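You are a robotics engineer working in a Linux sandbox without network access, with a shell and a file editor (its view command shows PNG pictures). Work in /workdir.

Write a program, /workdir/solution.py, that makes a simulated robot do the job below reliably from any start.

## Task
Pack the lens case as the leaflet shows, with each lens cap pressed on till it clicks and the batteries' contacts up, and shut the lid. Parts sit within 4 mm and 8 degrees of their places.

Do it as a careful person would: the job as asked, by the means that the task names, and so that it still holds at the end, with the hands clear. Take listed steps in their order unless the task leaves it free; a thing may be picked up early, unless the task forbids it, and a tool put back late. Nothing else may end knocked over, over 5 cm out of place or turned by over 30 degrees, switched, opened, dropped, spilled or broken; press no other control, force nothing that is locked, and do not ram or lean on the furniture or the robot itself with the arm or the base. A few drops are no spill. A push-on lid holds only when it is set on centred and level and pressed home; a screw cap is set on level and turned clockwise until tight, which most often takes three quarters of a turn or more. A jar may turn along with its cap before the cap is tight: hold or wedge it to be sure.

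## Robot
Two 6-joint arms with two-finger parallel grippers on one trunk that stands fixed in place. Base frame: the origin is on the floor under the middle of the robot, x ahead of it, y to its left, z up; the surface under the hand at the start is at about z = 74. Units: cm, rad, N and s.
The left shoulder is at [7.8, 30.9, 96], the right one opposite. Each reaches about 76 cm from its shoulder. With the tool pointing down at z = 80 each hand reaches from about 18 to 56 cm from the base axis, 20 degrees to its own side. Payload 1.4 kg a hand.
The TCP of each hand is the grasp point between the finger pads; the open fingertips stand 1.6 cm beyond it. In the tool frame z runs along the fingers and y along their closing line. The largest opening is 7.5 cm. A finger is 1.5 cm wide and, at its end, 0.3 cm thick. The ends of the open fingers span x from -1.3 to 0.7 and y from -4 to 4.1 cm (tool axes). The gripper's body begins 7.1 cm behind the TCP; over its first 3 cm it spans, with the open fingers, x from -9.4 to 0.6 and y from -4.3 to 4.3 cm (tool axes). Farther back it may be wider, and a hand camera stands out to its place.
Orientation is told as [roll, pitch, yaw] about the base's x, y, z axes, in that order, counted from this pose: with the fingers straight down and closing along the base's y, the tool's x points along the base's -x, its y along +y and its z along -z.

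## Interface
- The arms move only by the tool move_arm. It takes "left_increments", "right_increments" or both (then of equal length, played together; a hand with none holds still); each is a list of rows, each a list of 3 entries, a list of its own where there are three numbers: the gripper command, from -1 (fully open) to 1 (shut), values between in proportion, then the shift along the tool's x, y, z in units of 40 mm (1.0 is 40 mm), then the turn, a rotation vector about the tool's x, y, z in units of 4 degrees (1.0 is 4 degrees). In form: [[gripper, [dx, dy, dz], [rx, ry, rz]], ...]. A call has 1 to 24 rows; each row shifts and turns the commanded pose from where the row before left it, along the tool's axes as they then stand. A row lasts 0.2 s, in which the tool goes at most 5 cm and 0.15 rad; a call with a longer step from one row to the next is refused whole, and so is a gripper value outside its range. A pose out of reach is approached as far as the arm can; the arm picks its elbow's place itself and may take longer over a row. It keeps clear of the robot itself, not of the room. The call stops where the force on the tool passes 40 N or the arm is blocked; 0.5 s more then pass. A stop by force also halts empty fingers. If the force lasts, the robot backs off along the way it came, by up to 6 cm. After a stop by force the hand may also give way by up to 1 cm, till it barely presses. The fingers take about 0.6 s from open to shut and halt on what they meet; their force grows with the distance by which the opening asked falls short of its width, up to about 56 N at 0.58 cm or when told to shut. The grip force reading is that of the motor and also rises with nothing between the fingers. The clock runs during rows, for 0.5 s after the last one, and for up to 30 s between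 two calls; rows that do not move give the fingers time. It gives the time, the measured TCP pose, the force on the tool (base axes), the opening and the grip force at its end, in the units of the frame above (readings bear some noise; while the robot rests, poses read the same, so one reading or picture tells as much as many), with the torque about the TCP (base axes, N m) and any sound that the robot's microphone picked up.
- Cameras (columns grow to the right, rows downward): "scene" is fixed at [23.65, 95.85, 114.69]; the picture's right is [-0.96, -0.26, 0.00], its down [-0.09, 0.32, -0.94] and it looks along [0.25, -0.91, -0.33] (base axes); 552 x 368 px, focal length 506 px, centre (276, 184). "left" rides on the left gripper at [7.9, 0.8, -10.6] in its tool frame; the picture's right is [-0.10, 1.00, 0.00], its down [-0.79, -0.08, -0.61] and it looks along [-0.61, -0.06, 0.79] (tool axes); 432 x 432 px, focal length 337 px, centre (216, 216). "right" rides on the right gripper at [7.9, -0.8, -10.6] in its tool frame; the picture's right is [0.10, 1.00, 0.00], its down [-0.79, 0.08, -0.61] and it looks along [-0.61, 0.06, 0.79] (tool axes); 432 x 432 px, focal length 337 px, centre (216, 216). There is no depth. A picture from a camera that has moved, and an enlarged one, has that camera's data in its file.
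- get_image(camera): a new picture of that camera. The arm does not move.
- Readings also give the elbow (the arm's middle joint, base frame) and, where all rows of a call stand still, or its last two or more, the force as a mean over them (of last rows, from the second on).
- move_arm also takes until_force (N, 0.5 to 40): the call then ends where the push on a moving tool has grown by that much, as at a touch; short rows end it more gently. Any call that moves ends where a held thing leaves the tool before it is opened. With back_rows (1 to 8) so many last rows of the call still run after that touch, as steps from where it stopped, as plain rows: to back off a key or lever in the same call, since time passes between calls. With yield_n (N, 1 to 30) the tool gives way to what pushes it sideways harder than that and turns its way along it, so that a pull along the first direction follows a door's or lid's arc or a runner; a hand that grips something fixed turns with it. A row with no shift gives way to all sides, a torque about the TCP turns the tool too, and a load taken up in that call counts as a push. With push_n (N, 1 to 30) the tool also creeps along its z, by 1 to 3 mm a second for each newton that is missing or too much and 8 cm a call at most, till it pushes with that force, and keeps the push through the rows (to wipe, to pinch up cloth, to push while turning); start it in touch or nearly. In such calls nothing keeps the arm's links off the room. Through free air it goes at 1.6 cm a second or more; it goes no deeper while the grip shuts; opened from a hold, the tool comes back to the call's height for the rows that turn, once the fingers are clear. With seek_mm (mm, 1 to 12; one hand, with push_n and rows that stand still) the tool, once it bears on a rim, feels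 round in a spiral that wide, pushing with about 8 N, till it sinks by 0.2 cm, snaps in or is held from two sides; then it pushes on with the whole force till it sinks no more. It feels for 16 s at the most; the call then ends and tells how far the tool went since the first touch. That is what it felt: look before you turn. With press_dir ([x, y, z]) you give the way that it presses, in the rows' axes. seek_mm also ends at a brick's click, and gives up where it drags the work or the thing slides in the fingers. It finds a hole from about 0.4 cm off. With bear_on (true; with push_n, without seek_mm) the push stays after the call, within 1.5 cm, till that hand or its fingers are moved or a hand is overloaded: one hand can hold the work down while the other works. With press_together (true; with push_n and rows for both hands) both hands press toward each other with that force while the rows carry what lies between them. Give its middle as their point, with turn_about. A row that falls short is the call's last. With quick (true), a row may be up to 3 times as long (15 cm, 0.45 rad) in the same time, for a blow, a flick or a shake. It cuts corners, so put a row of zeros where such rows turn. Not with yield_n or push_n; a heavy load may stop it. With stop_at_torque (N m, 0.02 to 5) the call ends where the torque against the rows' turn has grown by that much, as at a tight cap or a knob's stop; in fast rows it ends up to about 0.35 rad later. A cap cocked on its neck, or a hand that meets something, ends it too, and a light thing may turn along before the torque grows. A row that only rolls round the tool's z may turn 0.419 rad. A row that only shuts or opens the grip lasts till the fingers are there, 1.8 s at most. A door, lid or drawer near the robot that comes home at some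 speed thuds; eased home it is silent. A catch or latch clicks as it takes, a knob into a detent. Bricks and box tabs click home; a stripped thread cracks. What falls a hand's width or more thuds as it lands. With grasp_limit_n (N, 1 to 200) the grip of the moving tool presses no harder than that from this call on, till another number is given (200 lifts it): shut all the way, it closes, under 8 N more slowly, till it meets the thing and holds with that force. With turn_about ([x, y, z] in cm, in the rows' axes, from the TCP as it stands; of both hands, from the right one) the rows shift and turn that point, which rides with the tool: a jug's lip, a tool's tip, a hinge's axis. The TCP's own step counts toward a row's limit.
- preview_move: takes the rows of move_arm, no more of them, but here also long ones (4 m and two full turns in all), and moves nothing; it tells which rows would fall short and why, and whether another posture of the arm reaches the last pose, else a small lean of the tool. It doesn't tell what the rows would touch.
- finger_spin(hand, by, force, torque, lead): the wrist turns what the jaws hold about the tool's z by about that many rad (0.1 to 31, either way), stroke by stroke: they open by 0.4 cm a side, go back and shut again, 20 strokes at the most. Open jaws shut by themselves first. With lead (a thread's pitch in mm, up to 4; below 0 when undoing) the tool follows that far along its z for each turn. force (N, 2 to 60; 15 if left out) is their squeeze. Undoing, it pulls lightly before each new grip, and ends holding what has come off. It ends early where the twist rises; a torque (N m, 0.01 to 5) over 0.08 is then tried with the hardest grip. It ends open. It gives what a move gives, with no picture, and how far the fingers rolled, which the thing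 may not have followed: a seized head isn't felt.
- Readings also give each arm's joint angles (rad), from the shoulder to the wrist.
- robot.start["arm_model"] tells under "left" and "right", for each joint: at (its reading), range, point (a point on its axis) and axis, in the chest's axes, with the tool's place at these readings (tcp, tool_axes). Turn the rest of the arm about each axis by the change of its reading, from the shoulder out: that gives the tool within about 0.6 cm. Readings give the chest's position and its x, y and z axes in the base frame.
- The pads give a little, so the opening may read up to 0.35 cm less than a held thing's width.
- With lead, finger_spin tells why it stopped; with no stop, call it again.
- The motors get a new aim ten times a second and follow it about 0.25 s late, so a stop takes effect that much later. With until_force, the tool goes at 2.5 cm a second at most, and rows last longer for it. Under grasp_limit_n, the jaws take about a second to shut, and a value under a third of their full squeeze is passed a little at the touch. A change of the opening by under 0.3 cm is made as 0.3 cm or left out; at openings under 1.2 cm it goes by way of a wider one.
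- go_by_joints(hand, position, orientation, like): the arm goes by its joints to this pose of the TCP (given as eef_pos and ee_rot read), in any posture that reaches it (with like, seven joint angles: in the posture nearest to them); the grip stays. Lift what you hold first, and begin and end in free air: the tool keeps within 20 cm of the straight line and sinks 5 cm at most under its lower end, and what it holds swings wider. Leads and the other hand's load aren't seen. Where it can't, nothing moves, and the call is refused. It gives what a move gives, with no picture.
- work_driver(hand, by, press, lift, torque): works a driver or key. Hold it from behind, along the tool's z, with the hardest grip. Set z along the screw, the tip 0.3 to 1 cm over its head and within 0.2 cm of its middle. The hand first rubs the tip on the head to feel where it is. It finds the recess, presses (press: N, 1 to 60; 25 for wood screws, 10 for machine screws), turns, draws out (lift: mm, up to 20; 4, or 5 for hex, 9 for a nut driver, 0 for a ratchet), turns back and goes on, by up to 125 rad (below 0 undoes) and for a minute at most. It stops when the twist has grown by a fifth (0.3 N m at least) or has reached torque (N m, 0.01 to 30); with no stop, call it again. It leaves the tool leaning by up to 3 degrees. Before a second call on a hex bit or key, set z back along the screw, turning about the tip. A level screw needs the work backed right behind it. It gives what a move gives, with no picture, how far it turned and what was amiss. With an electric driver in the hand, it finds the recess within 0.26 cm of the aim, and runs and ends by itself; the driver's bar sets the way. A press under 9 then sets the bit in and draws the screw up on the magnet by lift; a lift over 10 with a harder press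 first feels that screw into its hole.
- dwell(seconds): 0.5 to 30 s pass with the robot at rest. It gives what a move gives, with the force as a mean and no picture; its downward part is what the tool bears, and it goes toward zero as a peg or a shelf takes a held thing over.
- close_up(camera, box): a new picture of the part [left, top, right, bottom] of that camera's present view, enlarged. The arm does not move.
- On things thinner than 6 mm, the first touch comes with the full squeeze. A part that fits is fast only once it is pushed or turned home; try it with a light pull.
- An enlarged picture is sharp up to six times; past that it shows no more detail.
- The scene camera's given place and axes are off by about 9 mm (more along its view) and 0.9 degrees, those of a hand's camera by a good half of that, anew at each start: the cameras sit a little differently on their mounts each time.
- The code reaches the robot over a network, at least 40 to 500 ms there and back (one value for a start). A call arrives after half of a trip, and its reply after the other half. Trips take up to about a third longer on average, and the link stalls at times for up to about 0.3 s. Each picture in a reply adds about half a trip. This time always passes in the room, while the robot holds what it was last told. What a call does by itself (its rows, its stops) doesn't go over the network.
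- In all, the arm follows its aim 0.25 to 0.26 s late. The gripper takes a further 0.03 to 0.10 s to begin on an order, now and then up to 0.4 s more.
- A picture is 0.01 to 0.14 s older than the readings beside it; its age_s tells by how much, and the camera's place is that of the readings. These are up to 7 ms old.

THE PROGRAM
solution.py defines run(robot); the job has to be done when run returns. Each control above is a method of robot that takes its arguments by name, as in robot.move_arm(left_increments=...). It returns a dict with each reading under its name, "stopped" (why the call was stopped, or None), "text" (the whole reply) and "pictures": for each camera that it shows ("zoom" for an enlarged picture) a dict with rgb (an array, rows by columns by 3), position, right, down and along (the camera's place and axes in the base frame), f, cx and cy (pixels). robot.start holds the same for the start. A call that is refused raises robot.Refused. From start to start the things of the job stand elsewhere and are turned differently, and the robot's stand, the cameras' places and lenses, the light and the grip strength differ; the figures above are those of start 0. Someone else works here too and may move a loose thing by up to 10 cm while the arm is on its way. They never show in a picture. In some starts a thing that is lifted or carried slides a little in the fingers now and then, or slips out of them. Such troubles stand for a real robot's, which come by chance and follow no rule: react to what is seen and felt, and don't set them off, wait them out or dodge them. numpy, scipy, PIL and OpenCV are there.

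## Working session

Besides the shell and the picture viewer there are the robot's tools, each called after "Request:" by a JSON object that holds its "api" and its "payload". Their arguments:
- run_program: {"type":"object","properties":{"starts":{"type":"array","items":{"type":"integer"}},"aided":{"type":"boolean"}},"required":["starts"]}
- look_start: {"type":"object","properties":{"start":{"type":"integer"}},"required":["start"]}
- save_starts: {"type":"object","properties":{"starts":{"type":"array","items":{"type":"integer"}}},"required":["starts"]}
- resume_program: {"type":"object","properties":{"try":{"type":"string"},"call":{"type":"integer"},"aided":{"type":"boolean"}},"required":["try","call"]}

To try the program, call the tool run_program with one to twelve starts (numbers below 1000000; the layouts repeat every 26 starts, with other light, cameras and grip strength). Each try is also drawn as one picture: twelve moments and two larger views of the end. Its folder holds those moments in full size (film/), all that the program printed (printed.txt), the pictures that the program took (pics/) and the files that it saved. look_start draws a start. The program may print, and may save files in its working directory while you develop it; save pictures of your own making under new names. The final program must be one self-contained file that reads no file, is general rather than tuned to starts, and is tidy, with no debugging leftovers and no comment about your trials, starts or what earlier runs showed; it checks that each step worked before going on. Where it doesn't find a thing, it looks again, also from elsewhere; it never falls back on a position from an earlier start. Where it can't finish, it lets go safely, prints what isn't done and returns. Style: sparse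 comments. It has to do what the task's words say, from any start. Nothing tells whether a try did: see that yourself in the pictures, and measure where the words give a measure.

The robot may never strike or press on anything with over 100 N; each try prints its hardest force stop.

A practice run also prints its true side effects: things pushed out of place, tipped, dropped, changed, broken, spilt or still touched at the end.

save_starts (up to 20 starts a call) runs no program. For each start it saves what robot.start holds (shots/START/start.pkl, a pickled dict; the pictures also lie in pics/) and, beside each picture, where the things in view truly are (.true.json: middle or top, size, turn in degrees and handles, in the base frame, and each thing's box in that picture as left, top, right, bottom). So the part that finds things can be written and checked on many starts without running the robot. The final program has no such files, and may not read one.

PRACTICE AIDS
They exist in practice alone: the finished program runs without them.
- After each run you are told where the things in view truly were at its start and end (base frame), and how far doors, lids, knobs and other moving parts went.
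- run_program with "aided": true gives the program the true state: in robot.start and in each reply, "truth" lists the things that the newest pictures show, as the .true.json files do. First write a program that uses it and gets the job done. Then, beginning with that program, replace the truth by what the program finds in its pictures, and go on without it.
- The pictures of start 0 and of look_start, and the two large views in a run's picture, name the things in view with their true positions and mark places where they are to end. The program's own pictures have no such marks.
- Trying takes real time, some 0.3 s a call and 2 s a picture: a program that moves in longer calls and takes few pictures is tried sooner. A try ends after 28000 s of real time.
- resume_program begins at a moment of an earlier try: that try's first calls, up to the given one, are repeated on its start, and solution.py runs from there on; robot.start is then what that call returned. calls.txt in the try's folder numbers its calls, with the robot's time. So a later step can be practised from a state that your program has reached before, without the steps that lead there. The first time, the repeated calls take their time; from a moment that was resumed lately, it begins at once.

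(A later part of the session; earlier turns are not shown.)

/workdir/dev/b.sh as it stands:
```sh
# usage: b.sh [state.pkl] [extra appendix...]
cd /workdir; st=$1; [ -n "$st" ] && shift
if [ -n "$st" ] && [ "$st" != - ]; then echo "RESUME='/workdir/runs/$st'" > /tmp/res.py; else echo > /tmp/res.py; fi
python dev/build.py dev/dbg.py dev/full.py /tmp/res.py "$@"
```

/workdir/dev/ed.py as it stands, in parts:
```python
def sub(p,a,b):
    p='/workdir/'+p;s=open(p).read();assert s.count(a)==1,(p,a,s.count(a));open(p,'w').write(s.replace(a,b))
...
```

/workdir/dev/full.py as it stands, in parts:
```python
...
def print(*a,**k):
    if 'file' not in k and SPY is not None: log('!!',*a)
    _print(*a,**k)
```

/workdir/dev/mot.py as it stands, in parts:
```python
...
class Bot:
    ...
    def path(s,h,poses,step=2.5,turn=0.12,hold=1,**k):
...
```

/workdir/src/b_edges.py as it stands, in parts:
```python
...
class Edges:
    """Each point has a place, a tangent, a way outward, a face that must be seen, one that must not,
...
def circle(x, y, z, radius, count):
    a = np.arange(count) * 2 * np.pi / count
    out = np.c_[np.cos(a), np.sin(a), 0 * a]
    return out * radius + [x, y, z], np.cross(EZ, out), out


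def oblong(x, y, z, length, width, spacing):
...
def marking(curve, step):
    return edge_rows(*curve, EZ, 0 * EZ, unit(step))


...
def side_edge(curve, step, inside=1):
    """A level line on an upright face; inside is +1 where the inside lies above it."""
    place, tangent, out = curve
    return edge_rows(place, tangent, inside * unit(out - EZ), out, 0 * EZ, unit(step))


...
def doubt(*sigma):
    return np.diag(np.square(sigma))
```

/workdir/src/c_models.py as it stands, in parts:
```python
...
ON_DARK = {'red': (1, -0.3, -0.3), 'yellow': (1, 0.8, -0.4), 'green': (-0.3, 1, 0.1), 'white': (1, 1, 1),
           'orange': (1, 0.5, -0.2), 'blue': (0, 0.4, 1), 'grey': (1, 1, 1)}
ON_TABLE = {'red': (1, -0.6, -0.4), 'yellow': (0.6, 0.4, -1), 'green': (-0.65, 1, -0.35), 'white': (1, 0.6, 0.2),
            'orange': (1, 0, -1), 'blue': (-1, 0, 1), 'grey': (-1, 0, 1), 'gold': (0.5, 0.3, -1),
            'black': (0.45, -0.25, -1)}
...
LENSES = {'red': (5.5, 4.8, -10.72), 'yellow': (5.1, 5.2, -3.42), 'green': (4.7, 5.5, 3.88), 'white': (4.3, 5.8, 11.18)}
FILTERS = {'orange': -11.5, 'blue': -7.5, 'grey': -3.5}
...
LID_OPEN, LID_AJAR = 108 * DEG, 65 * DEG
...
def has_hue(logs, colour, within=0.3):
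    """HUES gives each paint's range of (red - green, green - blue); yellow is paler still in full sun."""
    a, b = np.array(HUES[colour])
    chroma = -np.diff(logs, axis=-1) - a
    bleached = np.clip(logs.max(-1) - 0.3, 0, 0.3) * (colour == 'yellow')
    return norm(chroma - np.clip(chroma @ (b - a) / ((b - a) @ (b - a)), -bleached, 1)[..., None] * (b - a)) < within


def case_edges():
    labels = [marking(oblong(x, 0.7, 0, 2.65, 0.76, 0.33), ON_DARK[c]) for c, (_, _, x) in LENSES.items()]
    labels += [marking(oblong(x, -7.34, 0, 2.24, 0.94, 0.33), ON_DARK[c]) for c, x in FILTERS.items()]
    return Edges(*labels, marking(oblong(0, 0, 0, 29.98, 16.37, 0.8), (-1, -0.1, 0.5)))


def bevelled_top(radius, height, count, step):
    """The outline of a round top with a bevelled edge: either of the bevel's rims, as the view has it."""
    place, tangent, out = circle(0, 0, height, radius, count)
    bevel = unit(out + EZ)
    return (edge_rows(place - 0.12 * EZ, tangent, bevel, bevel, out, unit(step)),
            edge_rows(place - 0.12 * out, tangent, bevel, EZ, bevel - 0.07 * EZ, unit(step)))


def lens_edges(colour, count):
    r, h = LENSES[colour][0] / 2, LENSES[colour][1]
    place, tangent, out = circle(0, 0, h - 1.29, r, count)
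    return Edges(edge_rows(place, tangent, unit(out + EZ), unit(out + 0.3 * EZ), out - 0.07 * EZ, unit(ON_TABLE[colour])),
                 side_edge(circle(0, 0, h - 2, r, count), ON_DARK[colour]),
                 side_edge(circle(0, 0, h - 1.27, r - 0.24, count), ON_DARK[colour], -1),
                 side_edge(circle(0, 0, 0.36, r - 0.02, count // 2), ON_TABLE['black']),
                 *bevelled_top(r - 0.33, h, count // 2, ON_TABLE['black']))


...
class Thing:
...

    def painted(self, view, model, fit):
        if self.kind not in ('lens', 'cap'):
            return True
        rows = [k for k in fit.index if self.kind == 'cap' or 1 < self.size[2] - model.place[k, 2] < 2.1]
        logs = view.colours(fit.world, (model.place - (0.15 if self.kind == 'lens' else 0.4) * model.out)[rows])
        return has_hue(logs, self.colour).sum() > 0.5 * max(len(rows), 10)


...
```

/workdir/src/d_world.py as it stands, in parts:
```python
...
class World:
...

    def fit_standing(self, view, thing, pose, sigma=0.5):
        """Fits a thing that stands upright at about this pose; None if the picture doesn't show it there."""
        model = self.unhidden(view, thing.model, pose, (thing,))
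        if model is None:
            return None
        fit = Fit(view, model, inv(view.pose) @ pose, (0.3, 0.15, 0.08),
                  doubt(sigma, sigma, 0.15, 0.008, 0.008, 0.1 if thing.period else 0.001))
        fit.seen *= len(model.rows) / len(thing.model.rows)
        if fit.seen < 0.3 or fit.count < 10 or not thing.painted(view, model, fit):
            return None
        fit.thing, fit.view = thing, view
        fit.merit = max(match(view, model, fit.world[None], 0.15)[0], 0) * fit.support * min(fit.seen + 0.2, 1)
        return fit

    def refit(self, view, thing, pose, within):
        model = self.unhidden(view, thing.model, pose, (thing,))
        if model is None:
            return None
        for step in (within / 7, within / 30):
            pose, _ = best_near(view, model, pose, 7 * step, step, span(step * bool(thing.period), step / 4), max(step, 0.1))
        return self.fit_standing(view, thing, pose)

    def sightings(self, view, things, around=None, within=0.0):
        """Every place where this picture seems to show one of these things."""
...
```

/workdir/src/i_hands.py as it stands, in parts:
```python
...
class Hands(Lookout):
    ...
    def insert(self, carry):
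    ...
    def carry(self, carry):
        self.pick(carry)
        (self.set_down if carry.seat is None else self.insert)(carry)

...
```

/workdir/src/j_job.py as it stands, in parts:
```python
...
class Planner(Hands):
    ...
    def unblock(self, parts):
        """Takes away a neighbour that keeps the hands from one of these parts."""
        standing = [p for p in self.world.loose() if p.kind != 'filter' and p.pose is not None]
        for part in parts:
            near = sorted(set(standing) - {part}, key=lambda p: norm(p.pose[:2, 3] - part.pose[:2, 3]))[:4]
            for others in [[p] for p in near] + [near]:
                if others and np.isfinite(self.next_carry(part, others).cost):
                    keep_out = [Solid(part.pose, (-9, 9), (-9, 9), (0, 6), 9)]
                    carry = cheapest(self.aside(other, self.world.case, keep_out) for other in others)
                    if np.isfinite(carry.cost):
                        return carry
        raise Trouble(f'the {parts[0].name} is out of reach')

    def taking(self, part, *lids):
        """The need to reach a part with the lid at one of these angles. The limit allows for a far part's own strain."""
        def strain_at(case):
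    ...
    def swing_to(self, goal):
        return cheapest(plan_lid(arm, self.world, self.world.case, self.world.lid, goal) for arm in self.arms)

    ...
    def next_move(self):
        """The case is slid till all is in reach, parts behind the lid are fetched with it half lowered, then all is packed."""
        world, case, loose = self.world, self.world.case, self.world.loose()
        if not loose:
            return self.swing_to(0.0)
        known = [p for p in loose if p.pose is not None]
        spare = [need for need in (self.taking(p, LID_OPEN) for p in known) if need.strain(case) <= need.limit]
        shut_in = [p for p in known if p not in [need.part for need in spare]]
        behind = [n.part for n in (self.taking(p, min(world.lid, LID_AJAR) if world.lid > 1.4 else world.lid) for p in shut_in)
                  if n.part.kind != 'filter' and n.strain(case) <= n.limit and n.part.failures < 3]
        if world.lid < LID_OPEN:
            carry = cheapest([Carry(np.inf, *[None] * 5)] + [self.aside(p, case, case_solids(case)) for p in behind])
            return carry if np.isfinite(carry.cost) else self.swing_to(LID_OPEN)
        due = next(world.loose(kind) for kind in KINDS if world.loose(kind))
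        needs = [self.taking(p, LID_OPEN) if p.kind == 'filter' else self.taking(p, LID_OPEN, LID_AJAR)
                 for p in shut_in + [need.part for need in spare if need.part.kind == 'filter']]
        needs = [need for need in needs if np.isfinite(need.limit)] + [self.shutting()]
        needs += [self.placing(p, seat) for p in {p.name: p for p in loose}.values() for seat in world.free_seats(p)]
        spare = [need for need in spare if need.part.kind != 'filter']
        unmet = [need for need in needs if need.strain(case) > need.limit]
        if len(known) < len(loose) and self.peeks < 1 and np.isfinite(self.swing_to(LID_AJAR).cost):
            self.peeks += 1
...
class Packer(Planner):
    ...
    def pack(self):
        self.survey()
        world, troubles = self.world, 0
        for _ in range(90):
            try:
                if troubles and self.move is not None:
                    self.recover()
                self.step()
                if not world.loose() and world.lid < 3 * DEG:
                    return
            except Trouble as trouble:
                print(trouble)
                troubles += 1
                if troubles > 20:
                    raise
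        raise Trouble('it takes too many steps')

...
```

```bash
cd /workdir; cat dev/lib.py dev/cal1.py dev/cal2.py dev/ed.py; ls runs/026* runs/027* | head -60
```

```text
import sys,glob,pickle,json,time
sys.path.insert(0,'/workdir/dev')
import numpy as np
from common import sheet,camR,load,loadpic
for _f in sorted(glob.glob('/workdir/src/[a-y]_*.py')): exec(compile(open(_f).read(),_f,'exec'))
np.set_printoptions(precision=3,suppress=True,linewidth=170)
SIDE={'left':1,'right':-1}
def rq(h,a):
    s=SIDE[h];return np.array([-s*a[0],a[1],a[3],a[4],-s*(a[5]-np.pi/2),-s*a[6]])
class FakeArm:
    def __init__(s,h): s.side=SIDE[h];s.name=h;s.dq=np.zeros(6);s.mount=camera_mount(s.side);s.q=np.zeros(6);s.width=7.5
    def tool_at(s,q): return fk(s.side,q+s.dq)
    def view(s,l):
        s.q=rq(s.name,l['read'][s.name+'_joint angles']);s.width=l['read'][s.name+'_gripper_width'];v=View(l['pic'],s);v.rgb=l['pic']['rgb'];return v
def draw(v,items,k=1,g=0.7):
    im=(255*(v.rgb/255.)**g).astype(np.uint8);im=cv2.resize(im,None,fx=k,fy=k,interpolation=cv2.INTER_CUBIC)
    for m,T,col in items:
        uv=v.pixels(apply(T,m.place[m.facing(inv(T)[:3,3])]))
        for p in uv[np.isfinite(uv[:,0])]:
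            if abs(p).max()<3000: cv2.circle(im,(int((p[0]*k-.5)*16),int((p[1]*k-.5)*16)),14,col,-1,16,4)
    return im
def survey_log(s):
    f=glob.glob(f'/workdir/runs/009_start{s}/log.pkl')+glob.glob(f'/workdir/runs/011_start{s}/log.pkl')
    return pickle.load(open(f[0],'rb')) if f else None
def truth_db():
    import os
    if os.path.exists('/workdir/dev/truth.json'): return {int(k):v for k,v in json.load(open('/workdir/dev/truth.json')).items()}
    D={}
    for s in range(26):
        th={}
        for t in load(s)[1]+[t for l in survey_log(s) or [] for t in l['truth']]: th[(t['name'],round(t['centre'][0]),round(t['centre'][1]))]=t
        D[s]=list(th.values())
    json.dump(D,open('/workdir/dev/truth.json','w'));return D
import copy
class CalArm(FakeArm):
    def __init__(s,h,cal): s.side=SIDE[h];s.name=h;s.cal=cal
    def tool_at(s,q): return s.cal.tool(s.side,q)
    @property
    def mount(s): return s.cal.mount(s.side)
def true_case(th):
    c=[t for t in th if t['name']=='lens case'][0];return flat(*c['centre'][:2],c['yaw']*DEG,FOAM)@shift(y=1.3)
def surveyed(s,verbose=False):
    A=survey_log(s);w=World();V=[];w.F=[]
    for h in('right','left'):
        a=CalArm(h,w.calibration);L=[a.view(l) for l in A if l['cam']==h];m=copy.copy(L[0]);m.log=np.mean([x.log for x in L],0)
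        if not w.see_fingers(m): print('no fingers',h)
        for v in L: v.hide_gripper()
        V+=L;w.F.append(m)
    return w,V
def tname(t): return {'lens':f'{t.colour}-ringed lens','cap':f'{t.colour} lens cap','battery':'camera battery','rack':'filter rack','filter':f'{t.colour} filter'}[t.kind]
def calibrated(s):
    w,V=surveyed(s);w.calibration.x,w.calibration.P,_=pickle.load(open(f'/tmp/cal{s}.pkl','rb'));w.case_known=True
    th=truth_db()[s];G=w.case@inv(true_case(th));T={}
    for t in th: T.setdefault(t['name'],[]).append(G@flat(*t['centre'][:2],t.get('yaw',0)*DEG))
    return w,V,T
def load_view(fn):
    d=pickle.load(open(fn,'rb'));w=World();w.calibration.x=d['x'];w.case_known=True;w.lid=d['lid']
    for t,(p,k) in zip(w.parts+[w.rack],d['things']): t.pose,t.seat=p,k
    a=CalArm('left' if d['side']>0 else 'right',w.calibration);a.q=d['q'];a.width=d['width'];rgb=cv2.imdecode(d['png'],1)
    v=View(dict(f=d['f'],cx=d['centre'][0],cy=d['centre'][1],rgb=rgb),a);v.rgb=rgb;v.hide_gripper();v.n=int(fn.split('/')[-1][:4])
    d['thing']=next((t for t in w.parts+[w.rack] if t.name==d.get('part') and (t.kind!='battery' or 'seat' not in d or np.array_equal(t.seat,d['seat']))),None)
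    return d,w,v
def tile(ims,c=4,fn='a'):
    ims=list(ims);c=min(c,len(ims));ims+=[ims[0]*0]*(-len(ims)%c);cv2.imwrite(f'/workdir/view/{fn}.png',np.vstack([np.hstack(ims[i:i+c]) for i in range(0,len(ims),c)])[...,::-1])
from lib import *
ims=[]
for fn in sorted(glob.glob('/workdir/runs/02[67]_start3/views/*cal.pkl')):
    d,w,v=load_view(fn);p=d['thing'];P=d['case']@d['seat'];m=w.unhidden(v,p.close,P,(p,w.part('lens',p.colour)) if p.kind=='cap' else (p,))
    if m is None: continue
    f=Fit(v,m,inv(v.pose)@P,(0.3,0.15,0.08,0.05),doubt(.5,.5,.5,.003,.003,.02 if p.period else .001));e=(inv(P)@f.world)[:3,3];ray=(inv(P)@v.pose)[:3,3]-[0,0,p.size[2]]
    print(v.n,p.name.ljust(14),'s%.2f n%d'%(f.support,f.count),'err',e.round(2),'along %.2f'%(e@unit(ray)),'dist %.0f'%norm(ray),'el %.0f'%np.degrees(np.arccos(unit(ray)[2])),'sd',np.sqrt(np.diag(f.doubt))[:3].round(2))
    if p.kind=='lens': ims.append(draw(v,[(m,f.pose,(255,0,255))]))
tile(ims[:12])
from lib import *
from scipy.optimize import least_squares
kind=sys.argv[1]
def families(colour,P,count=96):
    r,h=LENSES[colour][0]/2,LENSES[colour][1]
    if kind=='lens':
        place,tangent,out=circle(0,0,h+P[0,1],r+P[0,0],count);bev=unit(out+EZ);s=unit(ON_TABLE['black'])
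        return [edge_rows(place,tangent,bev,unit(out+0.3*EZ),out-0.07*EZ,unit(ON_TABLE[colour])),
          side_edge(circle(0,0,h+P[1,1],r+P[1,0],count),ON_DARK[colour]),side_edge(circle(0,0,h+P[2,1],r+P[2,0],count),ON_DARK[colour],-1),
          edge_rows(circle(0,0,h+P[3,1],r+P[3,0],count)[0],tangent,bev,bev,out,0*s),edge_rows(circle(0,0,h+P[4,1],r+P[4,0],count)[0],tangent,bev,EZ,bev-0.07*EZ,0*s)]
    place,tangent,out=circle(0,0,1.4+P[0,1],r+P[0,0],count);bev=unit(out+EZ);s=unit(ON_TABLE[colour])
    return [edge_rows(place,tangent,bev,bev,out,s),edge_rows(circle(0,0,1.4+P[1,1],r+P[1,0],count)[0],tangent,bev,EZ,bev-0.07*EZ,s),side_edge(circle(0,0,P[2,1],r+P[2,0],count),ANY)]
P=np.array([[0,-1.29],[0,-2],[-.24,-1.27],[-.33,-.12],[-.45,0]]) if kind=='lens' else np.array([[0,-.12],[-.12,0],[0,0.]])
V=[]
for fn in sorted(glob.glob('/workdir/runs/02[67]_start3/views/*cal.pkl')):
    d,w,v=load_view(fn)
    if d['thing'].kind==kind: V.append((d['thing'],w,v,d['case']@d['seat']@shift(z=0.11)))
cols=sorted({p.colour for p,*_ in V});XY=np.zeros((len(cols),2));CAM=np.zeros((len(V),3));P0=P.copy()
def pose(k,XY,CAM): p,w,v,T=V[k];return shift(*CAM[k])@inv(v.pose)@T@shift(*XY[cols.index(p.colour)])
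for reach in (0.35,0.25,0.15,0.1,0.07):
    obs=[]
    for k,(p,w,v,T) in enumerate(V):
        for j,rows in enumerate(families(p.colour,P)):
            m=Edges(rows);ok=w.in_sight(v.pose[:3,3],apply(T,m.place),(p,w.part('lens',p.colour)))
            i,f,n,g=find_edges(v,m,pose(k,XY,CAM),reach);g=g&ok[i];obs.append((k,j,i[g],f[g],n[g]))
    def un(x): return x[:P.size].reshape(-1,2),x[P.size:P.size+XY.size].reshape(-1,2),x[P.size+XY.size:].reshape(-1,3)
    def res(x):
        p_,xy,cam=un(x);F={c:families(c,p_) for c in cols};R=[]
        for k,j,i,f,n in obs:
            X=apply(pose(k,xy,cam),F[V[k][0].colour][j][i,:3]);R.append(((V[k][2].pixels(X)-f)*n).sum(1)*X[:,2]/V[k][2].f/0.02)
        return np.r_[np.concatenate(R),cam.ravel()/np.tile([.015,.015,.03],len(V)),(p_-P0).ravel()/.5]
    s=least_squares(res,np.r_[P.ravel(),XY.ravel(),CAM.ravel()],loss='soft_l1',max_nfev=12);P,XY,CAM=un(s.x)
    print(reach,P.ravel().round(2),XY.ravel().round(2),np.median(np.abs(s.fun)).round(2),[sum(len(o[2]) for o in obs if o[1]==j) for j in range(len(P))])
print(CAM.round(2).T)
tile([draw(v,[(Edges(*families(p.colour,P,64)),pose(k,XY,CAM),(255,0,255))]) for k,(p,w,v,T) in enumerate(V)][:12],fn=kind)
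def sub(p,a,b):
    p='/workdir/'+p;s=open(p).read();assert s.count(a)==1,(p,a,s.count(a));open(p,'w').write(s.replace(a,b))
def between(p,a,b,new):
    p='/workdir/'+p;s=open(p).read();i=s.index(a);j=s.index(b,i) if b else len(s);open(p,'w').write(s[:i]+new+s[j:])
runs/026_start3:
calls.txt
film
film.png
log.txt
pics
printed.txt
solution.py
trace.txt
truth.jsonl
views

runs/027_start3:
calls.txt
film
film.png
log.txt
pics
printed.txt
solution.py
trace.txt
truth.jsonl
views
```

```bash
cd /workdir/dev; cat > /tmp/e1.py <<'EOF'
import sys; sys.path.insert(0,'/workdir/dev')
from ed import *
f='src/c_models.py'
sub(f,"""    labels = [marking(oblong(x, 0.7, 0, 2.65, 0.76, 0.33), ON_DARK[c]) for c, (_, _, x) in LENSES.items()]
    labels += [marking(oblong(x, -7.34, 0, 2.24, 0.94, 0.33), ON_DARK[c]) for c, x in FILTERS.items()]
    return Edges(*labels, marking(oblong(0, 0, 0, 29.98, 16.37, 0.8), (-1, -0.1, 0.5)))""",
"""    labels = [marking(oblong(x, 0.7, -0.15, 2.65, 0.76, 0.33), ON_DARK[c]) for c, (_, _, x) in LENSES.items()]
    labels += [marking(oblong(x, -7.34, -0.15, 2.24, 0.94, 0.33), ON_DARK[c]) for c, x in FILTERS.items()]
    return Edges(*labels, marking(oblong(0, 0, -0.15, 29.98, 16.37, 0.8), (-1, -0.1, 0.5)))""")
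sub(f,"""    place, tangent, out = circle(0, 0, h - 1.29, r, count)""","""    place, tangent, out = circle(0, 0, h - 1.3, r + 0.04, count)""")
sub(f,"side_edge(circle(0, 0, h - 2, r, count), ON_DARK[colour]),","side_edge(circle(0, 0, h - 2, r + 0.03, count), ON_DARK[colour]),")
sub(f,"circle(0, 0, h - 1.27, r - 0.24, count)","circle(0, 0, h - 1.25, r - 0.22, count)")
sub(f,"*bevelled_top(r - 0.33, h, count // 2, ON_TABLE['black']))","*bevelled_top(r - 0.31, h + 0.02, count // 2, ON_TABLE['black']))")
EOF
python /tmp/e1.py; python cal1.py | head -70; tail -3 ../runs/027_start3/truth.jsonl | cut -c1-1500
```

```text
441 red lens       s0.94 n29 err [ 0.17 -0.02  0.36] along 0.39 dist 22 el 28 sd [0.04 0.02 0.11]
444 yellow lens    s0.92 n68 err [0.03 0.01 0.12] along 0.10 dist 23 el 41 sd [0.02 0.02 0.04]
447 yellow lens    s0.88 n64 err [0.09 0.04 0.14] along 0.07 dist 26 el 53 sd [0.02 0.04 0.04]
450 yellow lens    s0.80 n39 err [ 0.05 -0.01  0.15] along 0.09 dist 23 el 74 sd [0.07 0.04 0.03]
451 red lens       s0.77 n17 err [0.04 0.03 0.14] along 0.05 dist 30 el 77 sd [0.21 0.06 0.05]
454 yellow lens    s0.75 n42 err [ 0.1  -0.    0.16] along 0.15 dist 24 el 65 sd [0.08 0.04 0.05]
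463 yellow lens    s0.89 n63 err [ 0.11 -0.01  0.17] along 0.15 dist 24 el 45 sd [0.02 0.03 0.04]
466 yellow lens    s0.91 n69 err [0.1  0.02 0.12] along 0.03 dist 26 el 46 sd [0.02 0.03 0.04]
467 white lens     s0.97 n71 err [0.05 0.04 0.08] along -0.02 dist 35 el 59 sd [0.05 0.04 0.04]
470 yellow lens    s0.93 n64 err [0.14 0.06 0.13] along -0.02 dist 32 el 64 sd [0.02 0.07 0.04]
471 green lens     s0.82 n61 err [0.03 0.16 0.13] along -0.09 dist 34 el 66 sd [0.04 0.08 0.05]
474 yellow lens    s0.85 n53 err [ 0.27 -0.01  0.01] along -0.23 dist 28 el 64 sd [0.08 0.02 0.04]
475 red lens       s0.83 n38 err [ 0.34  0.   -0.13] along -0.35 dist 22 el 55 sd [0.05 0.02 0.04]
476 white lens     s0.98 n46 err [-0.08 -0.01  0.2 ] along 0.13 dist 42 el 74 sd [0.12 0.02 0.04]
477 green lens     s0.87 n45 err [ 0.29  0.11 -0.01] along -0.28 dist 35 el 70 sd [0.1  0.02 0.04]
690 yellow cap     s0.88 n51 err [ 0.17 -0.26  0.47] along 0.54 dist 24 el 17 sd [0.01 0.01 0.04]
691 red cap        s0.91 n39 err [ 0.07 -0.11  0.07] along 0.11 dist 27 el 31 sd [0.03 0.01 0.06]
692 orange filter  s0.98 n59 err [-0.05  0.03 -0.02] along -0.04 dist 27 el 32 sd [0.03 0.02 0.05]
693 green cap      s0.97 n30 err [-0.04 -0.08  0.13] along 0.14 dist 23 el 12 sd [0.01 0.01 0.05]
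696 yellow cap     s1.00 n60 err [ 0.03 -0.08  0.15] along 0.16 dist 23 el 37 sd [0.01 0.02 0.03]
697 green cap      s1.00 n48 err [-0.01 -0.02  0.13] along 0.11 dist 25 el 43 sd [0.02 0.02 0.03]
698 grey filter    s1.00 n42 err [ 0.13  0.15 -0.24] along -0.28 dist 20 el 18 sd [0.02 0.03 0.06]
701 orange filter  s0.98 n57 err [0.05 0.07 0.11] along 0.09 dist 28 el 57 sd [0.05 0.01 0.03]
702 yellow cap     s0.96 n45 err [-0.04 -0.09  0.13] along 0.10 dist 23 el 51 sd [0.03 0.02 0.03]
703 blue filter    s1.00 n58 err [ 0.08 -0.02  0.08] along 0.12 dist 25 el 52 sd [0.04 0.01 0.03]
704 grey filter    s1.00 n58 err [0.05 0.01 0.05] along 0.07 dist 22 el 45 sd [0.04 0.01 0.03]
707 green cap      s1.00 n50 err [-0.06 -0.06  0.13] along 0.03 dist 16 el 54 sd [0.03 0.01 0.02]
708 yellow cap     s1.00 n53 err [-0.01 -0.11  0.17] along 0.07 dist 22 el 64 sd [0.04 0.01 0.02]
709 red cap        s1.00 n35 err [-0.06 -0.05  0.16] along 0.00 dist 29 el 70 sd [0.1  0.01 0.03]
712 blue filter    s0.98 n53 err [ 0.11 -0.04  0.13] along 0.15 dist 26 el 68 sd [0.06 0.01 0.03]
713 orange filter  s0.96 n49 err [0.18 0.08 0.2 ] along 0.23 dist 30 el 71 sd [0.07 0.01 0.02]
714 yellow cap     s1.00 n37 err [ 0.09 -0.14  0.26] along 0.22 dist 24 el 67 sd [0.05 0.02 0.02]
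715 grey filter    s0.98 n57 err [ 0.17 -0.01  0.18] along 0.23 dist 23 el 64 sd [0.05 0.01 0.02]
720 grey filter    s1.00 n58 err [0.07 0.02 0.2 ] along 0.21 dist 19 el 10 sd [0.02 0.01 0.04]
721 yellow cap     s0.84 n42 err [ 0.13 -0.38  0.46] along 0.58 dist 20 el 22 sd [0.01 0.01 0.04]
722 red cap        s1.00 n57 err [ 0.08 -0.05  0.11] along 0.15 dist 23 el 34 sd [0.02 0.01 0.03]
723 blue filter    s1.00 n51 err [0.11 0.   0.17] along 0.20 dist 20 el 21 sd [0.02 0.01 0.04]
726 yellow cap     s0.98 n49 err [ 0.09 -0.06  0.06] along 0.03 dist 22 el 39 sd [0.03 0.02 0.04]
727 blue filter    s1.00 n60 err [ 0.09 -0.02  0.1 ] along 0.07 dist 19 el 20 sd [0.02 0.01 0.04]
728 grey filter    s1.00 n60 err [ 0.05 -0.    0.15] along 0.10 dist 21 el 30 sd [0.03 0.01 0.04]
729 orange filter  s1.00 n30 err [0.04 0.08 0.07] along 0.06 dist 18 el 9 sd [0.02 0.02 0.05]
732 battery        s0.95 n52 err [0.2  0.12 0.01] along -0.17 dist 24 el 50 sd [0.11 0.04 0.09]
733 red cap        s1.00 n27 err [ 0.11 -0.01  0.1 ] along 0.07 dist 21 el 42 sd [0.03 0.06 0.08]
734 yellow cap     s1.00 n53 err [ 0.05 -0.06  0.11] along 0.08 dist 23 el 49 sd [0.02 0.02 0.02]
735 green cap      s1.00 n61 err [-0.04 -0.02  0.14] along 0.11 dist 27 el 57 sd [0.03 0.02 0.03]
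738 grey filter    s0.98 n63 err [ 0.02 -0.01  0.15] along 0.09 dist 18 el 51 sd [0.04 0.04 0.04]
739 orange filter  s1.00 n58 err [-0.01 -0.06  0.37] along 0.32 dist 15 el 41 sd [0.02 0.05 0.05]
740 yellow cap     s1.00 n60 err [ 0.02 -0.09  0.17] along 0.14 dist 23 el 62 sd [0.02 0.03 0.02]
741 blue filter    s1.00 n64 err [ 0.07 -0.02  0.15] along 0.09 dist 16 el 45 sd [0.03 0.04 0.04]
744 grey filter    s0.89 n56 err [-0.04  0.01  0.15] along 0.10 dist 29 el 66 sd [0.07 0.03 0.03]
745 green cap      s1.00 n53 err [-0.15 -0.04  0.19] along 0.20 dist 38 el 73 sd [0.08 0.04 0.03]
746 battery        s0.11 n6 err [0.06 0.06 0.07] along -0.05 dist 41 el 74 sd [0.46 0.11 0.14]
747 blue filter    s0.94 n59 err [ 0.   -0.01  0.16] along 0.07 dist 25 el 63 sd [0.06 0.03 0.03]
[745, 1256.3, [{"name": "lens case", "centre": [49.6, -6.2, 75.9], "yaw": -83.0, "tilt": 0, "foot_top_z": [74.0, 77.8]}, {"name": "red-ringed lens", "centre": [53.7, 5.0, 77.2], "yaw": -66.0, "tilt": 0, "foot_top_z": [74.8, 79.6]}, {"name": "yellow-ringed lens", "centre": [54.5, -2.2, 77.4], "yaw": -139.0, "tilt": 0, "foot_top_z": [74.8, 80.0]}, {"name": "green-ringed lens", "centre": [55.4, -9.4, 77.5], "yaw": 14.0, "tilt": 0, "foot_top_z": [74.8, 80.3]}, {"name": "white-ringed lens", "centre": [56.2, -16.7, 77.7], "yaw": 92.0, "tilt": 0, "foot_top_z": [74.8, 80.6]}, {"name": "orange filter", "centre": [45.8, 4.9, 77.3], "yaw": -83.0, "tilt": 0, "foot_top_z": [74.8, 79.8]}, {"name": "blue filter", "centre": [46.2, 0.9, 77.3], "yaw": -84.0, "tilt": 0, "foot_top_z": [74.8, 79.8]}, {"name": "grey filter", "centre": [46.7, -3.1, 77.3], "yaw": -83.0, "tilt": 0, "foot_top_z": [74.8, 79.8]}, {"name": "camera battery", "centre": [48.0, -16.3, 78.6], "yaw": 97.0, "tilt": 49, "foot_top_z": [75.4, 81.7]}, {"name":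 "camera battery", "centre": [47.3, -10.0, 77.4], "yaw": -84.0, "tilt": 0, "foot_top_z": [74.8, 80.0]}, {"name": "red lens cap", "centre": [53.7, 5.0, 79.2], "yaw": -121.0, "tilt": 0, "foot_top_z": [78.5, 79.9]}, {"name": "yellow lens cap", "centre": [54.5, -2.2, 79.6], "yaw": -141.0, "tilt": 0, "foot_top_z": [78.9, 80.3]}, {"name": "green lens cap", "centre": [55.4, -9.4, 79.9], "yaw": 91.0, "tilt": 0, "foot_top_z": [79.2, 80.6]}, {"name": "white lens cap", "centre": [56.2, -
[746, 1256.3, [{"name": "lens case", "centre": [49.6, -6.2, 75.9], "yaw": -83.0, "tilt": 0, "foot_top_z": [74.0, 77.8]}, {"name": "red-ringed lens", "centre": [53.7, 5.0, 77.2], "yaw": -66.0, "tilt": 0, "foot_top_z": [74.8, 79.6]}, {"name": "yellow-ringed lens", "centre": [54.5, -2.2, 77.4], "yaw": -139.0, "tilt": 0, "foot_top_z": [74.8, 80.0]}, {"name": "green-ringed lens", "centre": [55.4, -9.4, 77.5], "yaw": 14.0, "tilt": 0, "foot_top_z": [74.8, 80.3]}, {"name": "white-ringed lens", "centre": [56.2, -16.7, 77.7], "yaw": 92.0, "tilt": 0, "foot_top_z": [74.8, 80.6]}, {"name": "orange filter", "centre": [45.8, 4.9, 77.3], "yaw": -83.0, "tilt": 0, "foot_top_z": [74.8, 79.8]}, {"name": "blue filter", "centre": [46.2, 0.9, 77.3], "yaw": -84.0, "tilt": 0, "foot_top_z": [74.8, 79.8]}, {"name": "grey filter", "centre": [46.7, -3.1, 77.3], "yaw": -83.0, "tilt": 0, "foot_top_z": [74.8, 79.8]}, {"name": "camera battery", "centre": [48.0, -16.3, 78.6], "yaw": 97.0, "tilt": 49, "foot_top_z": [75.4, 81.7]}, {"name": "camera battery", "centre": [47.3, -10.0, 77.4], "yaw": -84.0, "tilt": 0, "foot_top_z": [74.8, 80.0]}, {"name": "red lens cap", "centre": [53.7, 5.0, 79.2], "yaw": -121.0, "tilt": 0, "foot_top_z": [78.5, 79.9]}, {"name": "yellow lens cap", "centre": [54.5, -2.2, 79.6], "yaw": -141.0, "tilt": 0, "foot_top_z":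 [78.9, 80.3]}, {"name": "green lens cap", "centre": [55.4, -9.4, 79.9], "yaw": 91.0, "tilt": 0, "foot_top_z": [79.2, 80.6]}, {"name": "white lens cap", "centre": [56.2, -
[747, 1256.3, [{"name": "lens case", "centre": [49.6, -6.2, 75.9], "yaw": -83.0, "tilt": 0, "foot_top_z": [74.0, 77.8]}, {"name": "red-ringed lens", "centre": [53.7, 5.0, 77.2], "yaw": -66.0, "tilt": 0, "foot_top_z": [74.8, 79.6]}, {"name": "yellow-ringed lens", "centre": [54.5, -2.2, 77.4], "yaw": -139.0, "tilt": 0, "foot_top_z": [74.8, 80.0]}, {"name": "green-ringed lens", "centre": [55.4, -9.4, 77.5], "yaw": 14.0, "tilt": 0, "foot_top_z": [74.8, 80.3]}, {"name": "white-ringed lens", "centre": [56.2, -16.7, 77.7], "yaw": 92.0, "tilt": 0, "foot_top_z": [74.8, 80.6]}, {"name": "orange filter", "centre": [45.8, 4.9, 77.3], "yaw": -83.0, "tilt": 0, "foot_top_z": [74.8, 79.8]}, {"name": "blue filter", "centre": [46.2, 0.9, 77.3], "yaw": -84.0, "tilt": 0, "foot_top_z": [74.8, 79.8]}, {"name": "grey filter", "centre": [46.7, -3.1, 77.3], "yaw": -83.0, "tilt": 0, "foot_top_z": [74.8, 79.8]}, {"name": "camera battery", "centre": [48.0, -16.3, 78.6], "yaw": 97.0, "tilt": 49, "foot_top_z": [75.4, 81.7]}, {"name": "camera battery", "centre": [47.3, -10.0, 77.4], "yaw": -84.0, "tilt": 0, "foot_top_z": [74.8, 80.0]}, {"name": "red lens cap", "centre": [53.7, 5.0, 79.2], "yaw": -121.0, "tilt": 0, "foot_top_z": [78.5, 79.9]}, {"name": "yellow lens cap", "centre": [54.5, -2.2, 79.6], "yaw": -141.0, "tilt": 0, "foot_top_z": [78.9, 80.3]}, {"name": "green lens cap", "centre": [55.4, -9.4, 79.9], "yaw": 91.0, "tilt": 0, "foot_top_z": [79.2, 80.6]}, {"name": "white lens cap", "centre": [56.2, -
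```

```bash
cd /workdir/dev; cat > /tmp/e1.py <<'EOF'
import sys; sys.path.insert(0,'/workdir/dev')
from ed import *
f='src/c_models.py'
sub(f,"def painted(self, view, model, fit):","def painted(self, view, model, fit, within):")
sub(f,"return has_hue(logs, self.colour).sum()","return has_hue(logs, self.colour, within).sum()")
f='src/d_world.py'
sub(f,"def fit_standing(self, view, thing, pose, sigma=0.5):","def fit_standing(self, view, thing, pose, hue=0.3):")
sub(f,"doubt(sigma, sigma, 0.15, 0.008","doubt(0.5, 0.5, 0.15, 0.008")
sub(f,"thing.painted(view, model, fit)","thing.painted(view, model, fit, hue)")
sub(f,"""        return self.fit_standing(view, thing, pose)

    def sightings""","""        return self.fit_standing(view, thing, pose, 0.55)

    def sightings""")
f='src/j_job.py'
sub(f,"n.part.failures < 3]","n.part.failures < 6]")
sub(f,"""            return carry if np.isfinite(carry.cost) else self.swing_to(LID_OPEN)
""","""            if np.isfinite(carry.cost):
                return carry
            for part in behind:
                part.failures += 3
            return self.swing_to(LID_OPEN)
""")
sub(f,"""                print(trouble)
                troubles += 1
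                if troubles > 20:
""","""                print(trouble)
                troubles += 1 + 4 * (self.move == 'search')
                if troubles > 20:
""")
EOF
python /tmp/e1.py; cd ..; bash dev/b.sh
```

```text
2119 lines
```

Request:
{"api": "run_program", "payload": {"starts": [0,1,2,4,5,6], "aided": true}}

```text
start 0: the program ran to its end; ended at 1230 s after 708 calls; force stops 0; side effects: none; picture: runs/028_start0/film.png
truly, at the start (base frame, cm): lens case middle [34.4, -3.1, 75.9], turned -90.0 degrees; red-ringed lens middle [36.9, 20.3, 76.4], turned 43.0 degrees; yellow-ringed lens middle [46.4, 35.8, 76.6], turned 146.0 degrees; green-ringed lens middle [58.6, 9.1, 76.7], turned 87.0 degrees; white-ringed lens middle [35.4, 31.4, 76.9], turned 76.0 degrees; orange filter middle [53.9, 16.2, 77.1], turned -80.0 degrees; blue filter middle [52.5, 24.5, 77.1], turned -80.0 degrees; grey filter middle [53.2, 20.4, 77.1], turned -80.0 degrees; camera battery middle [30.3, -32.7, 76.6], turned 4.0 degrees; camera battery middle [36.5, -28.0, 76.6], turned -14.0 degrees; red lens cap middle [30.6, -43.9, 74.7], turned -62.0 degrees; green lens cap middle [45.1, -40.7, 74.7], turned -172.0 degrees; white lens cap middle [59.1, -17.1, 74.7], turned 5.0 degrees; lens case lid middle [50.3, -3.0, 85.5], turned to 108.0 degrees (shut 0.0, open 108.0); filter rack middle [53.2, 20.4, 75.0], turned -80.0 degrees
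truly, at the end (base frame, cm): lens case middle [32.9, -1.0, 75.9], turned -94.0 degrees; camera battery middle [29.4, -11.0, 77.4], turned 86.0 degrees; camera battery middle [29.9, -4.2, 77.4], turned 86.0 degrees
truly, parts that move: lens case lid turns from 0 (shut) to 108 (open) degrees: 108 at the start, -0 to 108 on the way, -0 at the end
the green lens has slipped out
the grip on the yellow lens failed
the grip on the yellow lens failed
the grip on the yellow lens failed
the grip on the yellow lens failed
the grip on the yellow lens failed
the grip on the yellow lens failed
the grip on the yellow lens failed
the grip on the yellow lens failed
the grip on the yellow lens failed
the grip on the yellow lens failed
the rack is not where it was
the rack is not where it was
the rack is not where it was
the rack is not where it was
the rack is not where it was
the rack is not where it was
the rack is not where it was
the rack is not where it was

start 1: the program ran to its end; ended at 703 s after 418 calls; force stops 0; side effects: none; picture: runs/028_start1/film.png
truly, at the start (base frame, cm): lens case middle [37.3, -1.8, 75.9], turned -91.0 degrees; red-ringed lens middle [38.0, 41.4, 76.4], turned 81.0 degrees; yellow-ringed lens middle [32.2, 21.2, 76.6], turned -107.0 degrees; green-ringed lens middle [28.7, 31.8, 76.7], turned -151.0 degrees; orange filter middle [52.9, 21.8, 77.1], turned -92.0 degrees; blue filter middle [53.1, 30.2, 77.1], turned -92.0 degrees; grey filter middle [53.0, 26.0, 77.1], turned -92.0 degrees; camera battery middle [28.4, -21.7, 76.6], turned -39.0 degrees; camera battery middle [38.3, -40.8, 76.6], turned 59.0 degrees; red lens cap middle [36.0, -23.8, 74.7], turned 172.0 degrees; yellow lens cap middle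 [48.1, -36.1, 74.7], turned 155.0 degrees; green lens cap middle [27.8, -47.9, 74.7], turned -144.0 degrees; lens case lid middle [53.2, -2.1, 85.5], turned to 108.0 degrees (shut 0.0, open 108.0); filter rack middle [53.0, 26.0, 75.0], turned -92.0 degrees
truly, at the end (base frame, cm): lens case middle [37.3, -1.8, 75.9], turned -91.0 degrees; red-ringed lens middle [43.0, 8.7, 77.2], turned -11.0 degrees; yellow-ringed lens middle [42.8, 1.5, 77.4], turned -164.0 degrees; green-ringed lens middle [42.8, -5.8, 77.5], turned 64.0 degrees; orange filter middle [52.9, 21.8, 77.1], turned -92.0 degrees; blue filter middle [53.1, 30.2, 77.1], turned -92.0 degrees; grey filter middle [53.0, 26.0, 77.1], turned -92.0 degrees; camera battery middle [28.4, -21.7, 76.6], turned -39.0 degrees; camera battery middle [38.3, -40.8, 76.6], turned 59.0 degrees; red lens cap middle [43.0, 8.7, 79.2], turned -136.0 degrees; yellow lens cap middle [42.8, 1.5, 79.6], turned -99.0 degrees; green lens cap middle [42.4, -42.7, 74.7], turned -87.0 degrees; white lens cap middle [42.5, -13.0, 80.2], turned 85.0 degrees; lens case lid middle [53.2, -2.1, 85.5], turned to 108.0 degrees (shut 0.0, open 108.0)
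truly, parts that move: lens case lid turns from 0 (shut) to 108 (open) degrees: 108 at the start, 66.7 to 108 on the way, 108 at the end
the white lens is not where it was
the grip on the white lens failed
the grip on the white lens failed
the grip on the white lens failed
the grip on the white lens failed
the grip on the white lens failed
the green cap has slipped out
the green cap is out of reach
the green cap is out of reach
the green cap is out of reach
Not finished: the green cap is out of reach

start 2: the program ran to its end; ended at 1181 s after 707 calls; force stops 0; side effects: none; picture: runs/028_start2/film.png
truly, at the start (base frame, cm): lens case middle [48.7, -11.7, 75.9], turned 176.0 degrees; red-ringed lens middle [33.0, 31.8, 76.4], turned 22.0 degrees; yellow-ringed lens middle [29.7, 12.4, 76.6], turned -156.0 degrees; green-ringed lens middle [55.4, 29.8, 76.7], turned 2.0 degrees; white-ringed lens middle [34.4, 22.9, 76.9], turned 96.0 degrees; orange filter middle [48.3, 8.8, 77.1], turned -117.0 degrees; blue filter middle [52.1, 16.3, 77.1], turned -117.0 degrees; grey filter middle [50.2, 12.5, 77.1], turned -117.0 degrees; camera battery middle [24.5, -41.6, 76.6], turned 176.0 degrees; camera battery middle [59.6, -36.2, 76.6], turned -167.0 degrees; red lens cap middle [39.3, -45.2, 74.7], turned 126.0 degrees; yellow lens cap middle [34.3, -31.8, 74.7], turned -74.0 degrees; green lens cap middle [27.4, -15.0, 74.7], turned -113.0 degrees; white lens cap middle [48.7, -39.2, 74.7], turned 67.0 degrees; lens case lid middle [47.5, -27.6, 85.5], turned to 108.0 degrees (shut 0.0, open 108.0); filter rack middle [50.2, 12.5, 75.0], turned -117.0 degrees
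truly, at the end (base frame, cm): lens case middle [48.7, -11.7, 75.9], turned 176.0 degrees; yellow-ringed lens middle [51.6, -17.5, 77.4], turned 166.0 degrees; green-ringed lens middle [44.4, -17.0, 77.5], turned -54.0 degrees; white-ringed lens middle [37.1, -16.4, 77.7], turned 74.0 degrees; blue filter middle [52.1, 16.3, 77.1], turned -117.0 degrees; grey filter middle [52.4, -9.6, 77.3], turned 175.0 degrees; camera battery middle [24.5, -41.6, 76.6], turned 176.0 degrees; camera battery middle [27.8, -1.7, 76.6], turned -117.0 degrees; yellow lens cap middle [51.6, -17.5, 79.6], turned -43.0 degrees; green lens cap middle [44.4, -17.0, 79.9], turned -172.0 degrees; white lens cap middle [37.1, -16.4, 80.2], turned 98.0 degrees; filter rack middle [50.2, 12.5, 75.0], turned -117.0 degrees; leaflet middle [77.8, 19.1, 87.3], turned -88.0 degrees; lens case lid middle [47.5, -27.6, 85.5], turned to 108.0 degrees (shut 0.0, open 108.0)
truly, parts that move: lens case lid turns from 0 (shut) to 108 (open) degrees: 108 at the start, 66.2 to 108 on the way, 108 at the end
the battery is not where it was
the yellow lens is not where it was
the grip on the red lens failed
the grip on the red lens failed
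the grip on the red lens failed
the grip on the red lens failed
the case is not where it was
the rack is not where it was
the rack is not where it was
the rack is not where it was
the rack is not where it was
the rack is not where it was
the rack is not where it was
the rack is not where it was
the rack is not where it was
the rack is not where it was
the rack is not where it was
the rack is not where it was
the rack is not where it was
the rack is not where it was
the rack is not where it was
Not finished: the rack is not where it was

start 4: the program ran to its end; ended at 1116 s after 634 calls; force stops 0; side effects: none; picture: runs/028_start4/film.png
truly, at the start (base frame, cm): lens case middle [47.2, -9.1, 75.9], turned -154.0 degrees; red-ringed lens middle [30.0, 20.5, 76.4], turned 98.0 degrees; yellow-ringed lens middle [39.7, 17.1, 76.6], turned -88.0 degrees; green-ringed lens middle [30.3, 35.8, 76.7], turned 7.0 degrees; white-ringed lens middle [40.4, 25.8, 76.9], turned 116.0 degrees; orange filter middle [53.9, 14.2, 77.1], turned -79.0 degrees; blue filter middle [52.3, 22.4, 77.1], turned -79.0 degrees; grey filter middle [53.1, 18.3, 77.1], turned -79.0 degrees; camera battery middle [32.5, -34.0, 76.6], turned 54.0 degrees; camera battery middle [25.3, -29.5, 76.6], turned -90.0 degrees; red lens cap middle [43.8, -50.1, 74.7], turned -58.0 degrees; yellow lens cap middle [58.1, -35.8, 74.7], turned -89.0 degrees; green lens cap middle [41.0, -31.0, 74.7], turned 93.0 degrees; white lens cap middle [39.3, -41.2, 74.7], turned 3.0 degrees; lens case lid middle [54.2, -23.3, 85.5], turned to 108.0 degrees (shut 0.0, open 108.0); filter rack middle [53.1, 18.3, 75.0], turned -79.0 degrees
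truly, at the end (base frame, cm): lens case middle [49.2, -6.0, 75.9], turned -157.0 degrees; red-ringed lens middle [61.1, -6.9, 77.2], turned 68.0 degrees; yellow-ringed lens middle [54.5, -9.7, 77.4], turned -114.0 degrees; green-ringed lens middle [47.7, -12.7, 77.5], turned 11.0 degrees; orange filter middle [58.9, 0.7, 77.3], turned -157.0 degrees; blue filter middle [55.1, -0.9, 77.3], turned -157.0 degrees; grey filter middle [51.6, -2.4, 77.3], turned -157.0 degrees; camera battery middle [45.0, -4.9, 77.4], turned -158.0 degrees; red lens cap middle [61.1, -6.9, 79.2], turned 1.0 degrees; yellow lens cap middle [54.5, -9.7, 79.6], turned -67.0 degrees; green lens cap middle [47.7, -12.7, 79.9], turned -70.0 degrees
truly, parts that move: lens case lid turns from 0 (shut) to 108 (open) degrees: 108 at the start, -0 to 108 on the way, -0 at the end
the grip on the green cap failed
the green cap is not where it was
the right hand met something
the right hand met something
the right hand met something
the right hand met something

start 5: the program ran to its end; ended at 871 s after 486 calls; force stops 0; side effects: none; picture: runs/028_start5/film.png
truly, at the start (base frame, cm): lens case middle [34.3, -8.4, 75.9], turned -89.0 degrees; red-ringed lens middle [33.6, 14.0, 76.4], turned 44.0 degrees; yellow-ringed lens middle [28.7, 30.0, 76.6], turned 164.0 degrees; green-ringed lens middle [23.9, 14.3, 76.7], turned -25.0 degrees; white-ringed lens middle [47.4, 32.7, 76.9], turned 152.0 degrees; orange filter middle [45.2, 15.4, 77.1], turned -82.0 degrees; blue filter middle [44.1, 23.7, 77.1], turned -82.0 degrees; grey filter middle [44.6, 19.5, 77.1], turned -82.0 degrees; camera battery middle [26.7, -43.0, 76.6], turned -137.0 degrees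; camera battery middle [44.7, -27.7, 76.6], turned 151.0 degrees; red lens cap middle [33.7, -33.7, 74.7], turned -53.0 degrees; yellow lens cap middle [45.3, -50.7, 74.7], turned -64.0 degrees; green lens cap middle [34.9, -42.3, 74.7], turned 92.0 degrees; white lens cap middle [58.9, -31.9, 74.7], turned -47.0 degrees; lens case lid middle [50.2, -8.1, 85.5], turned to 108.0 degrees (shut 0.0, open 108.0); filter rack middle [44.6, 19.5, 75.0], turned -82.0 degrees
truly, at the end (base frame, cm): lens case middle [34.3, -8.4, 75.9], turned -89.0 degrees; red-ringed lens middle [39.6, 2.4, 77.2], turned 9.0 degrees; yellow-ringed lens middle [39.7, -4.9, 77.4], turned 91.0 degrees; green-ringed lens middle [39.8, -12.2, 77.5], turned -26.0 degrees; white-ringed lens middle [40.0, -19.6, 77.7], turned 99.0 degrees; orange filter middle [31.5, 3.1, 77.3], turned -89.0 degrees; blue filter middle [31.6, -1.0, 77.3], turned -89.0 degrees; grey filter middle [31.7, -5.0, 77.3], turned -89.0 degrees; camera battery middle [31.7, -12.1, 77.4], turned -89.0 degrees; red lens cap middle [39.6, 2.4, 79.2], turned 56.0 degrees; yellow lens cap middle [39.7, -4.9, 79.6], turned 81.0 degrees; green lens cap middle [39.8, -12.2, 79.9], turned -159.0 degrees; white lens cap middle [40.0, -19.6, 80.2], turned -136.0 degrees
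truly, parts that move: lens case lid turns from 0 (shut) to 108 (open) degrees: 108 at the start, -0 to 108 on the way, -0 at the end
the grip on the green lens failed
the grip on the green lens failed
the grip on the green lens failed
the grip on the green lens failed
the grip on the green lens failed
the grip on the green lens failed
the grip on the green lens failed

start 6: the program ran to its end; ended at 830 s after 418 calls; force stops 0; side effects: none; picture: runs/028_start6/film.png
truly, at the start (base frame, cm): lens case middle [43.2, 3.2, 75.9], turned -89.0 degrees; red-ringed lens middle [30.5, 33.0, 76.4], turned -98.0 degrees; yellow-ringed lens middle [32.9, 47.9, 76.6], turned 131.0 degrees; green-ringed lens middle [47.8, 47.4, 76.7], turned 24.0 degrees; white-ringed lens middle [66.0, 41.1, 76.9], turned 81.0 degrees; orange filter middle [53.9, 27.7, 77.1], turned -57.0 degrees; blue filter middle [49.3, 34.8, 77.1], turned -57.0 degrees; grey filter middle [51.6, 31.3, 77.1], turned -57.0 degrees; camera battery middle [38.0, -20.0, 76.6], turned -91.0 degrees; camera battery middle [41.6, -41.7, 76.6], turned 162.0 degrees; red lens cap middle [69.6, -6.6, 74.7], turned 132.0 degrees; green lens cap middle [31.5, -21.3, 74.7], turned -136.0 degrees; white lens cap middle [35.4, -32.4, 74.7], turned -131.0 degrees; filter rack middle [51.6, 31.3, 75.0], turned -57.0 degrees
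truly, at the end (base frame, cm): lens case middle [46.1, 5.4, 75.9], turned -86.0 degrees; red-ringed lens middle [50.9, 16.5, 77.2], turned -166.0 degrees; yellow-ringed lens middle [51.3, 9.2, 77.4], turned 27.0 degrees; green-ringed lens middle [51.8, 2.0, 77.5], turned -41.0 degrees; orange filter middle [53.9, 27.7, 77.1], turned -57.0 degrees; blue filter middle [49.3, 34.8, 77.1], turned -57.0 degrees; grey filter middle [51.6, 31.3, 77.1], turned -57.0 degrees; camera battery middle [38.0, -20.0, 76.6], turned -91.0 degrees; camera battery middle [41.6, -41.7, 76.6], turned 162.0 degrees; red lens cap middle [69.6, -6.6, 74.7], turned 132.0 degrees; yellow lens cap middle [51.3, 9.2, 79.6], turned 73.0 degrees; green lens cap middle [51.8, 2.0, 79.9], turned -151.0 degrees; white lens cap middle [52.3, -5.4, 80.2], turned 143.0 degrees; lens case lid middle [61.9, 6.5, 85.5], turned to 108.0 degrees (shut 0.0, open 108.0); filter rack middle [51.6, 31.3, 75.0], turned -57.0 degrees; leaflet middle [80.8, 39.2, 87.3], turned -92.0 degrees
truly, parts that move: lens case lid turns from 0 (shut) to 108 (open) degrees: 108 at the start, 66.7 to 108 on the way, 108 at the end
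the grip on the green lens failed
the grip on the white lens failed
the grip on the green lens failed
the grip on the green lens failed
the grip on the green lens failed
the grip on the green lens failed
the red cap is out of reach
the red cap is out of reach
the red cap is out of reach
Not finished: the red cap is out of reach
```

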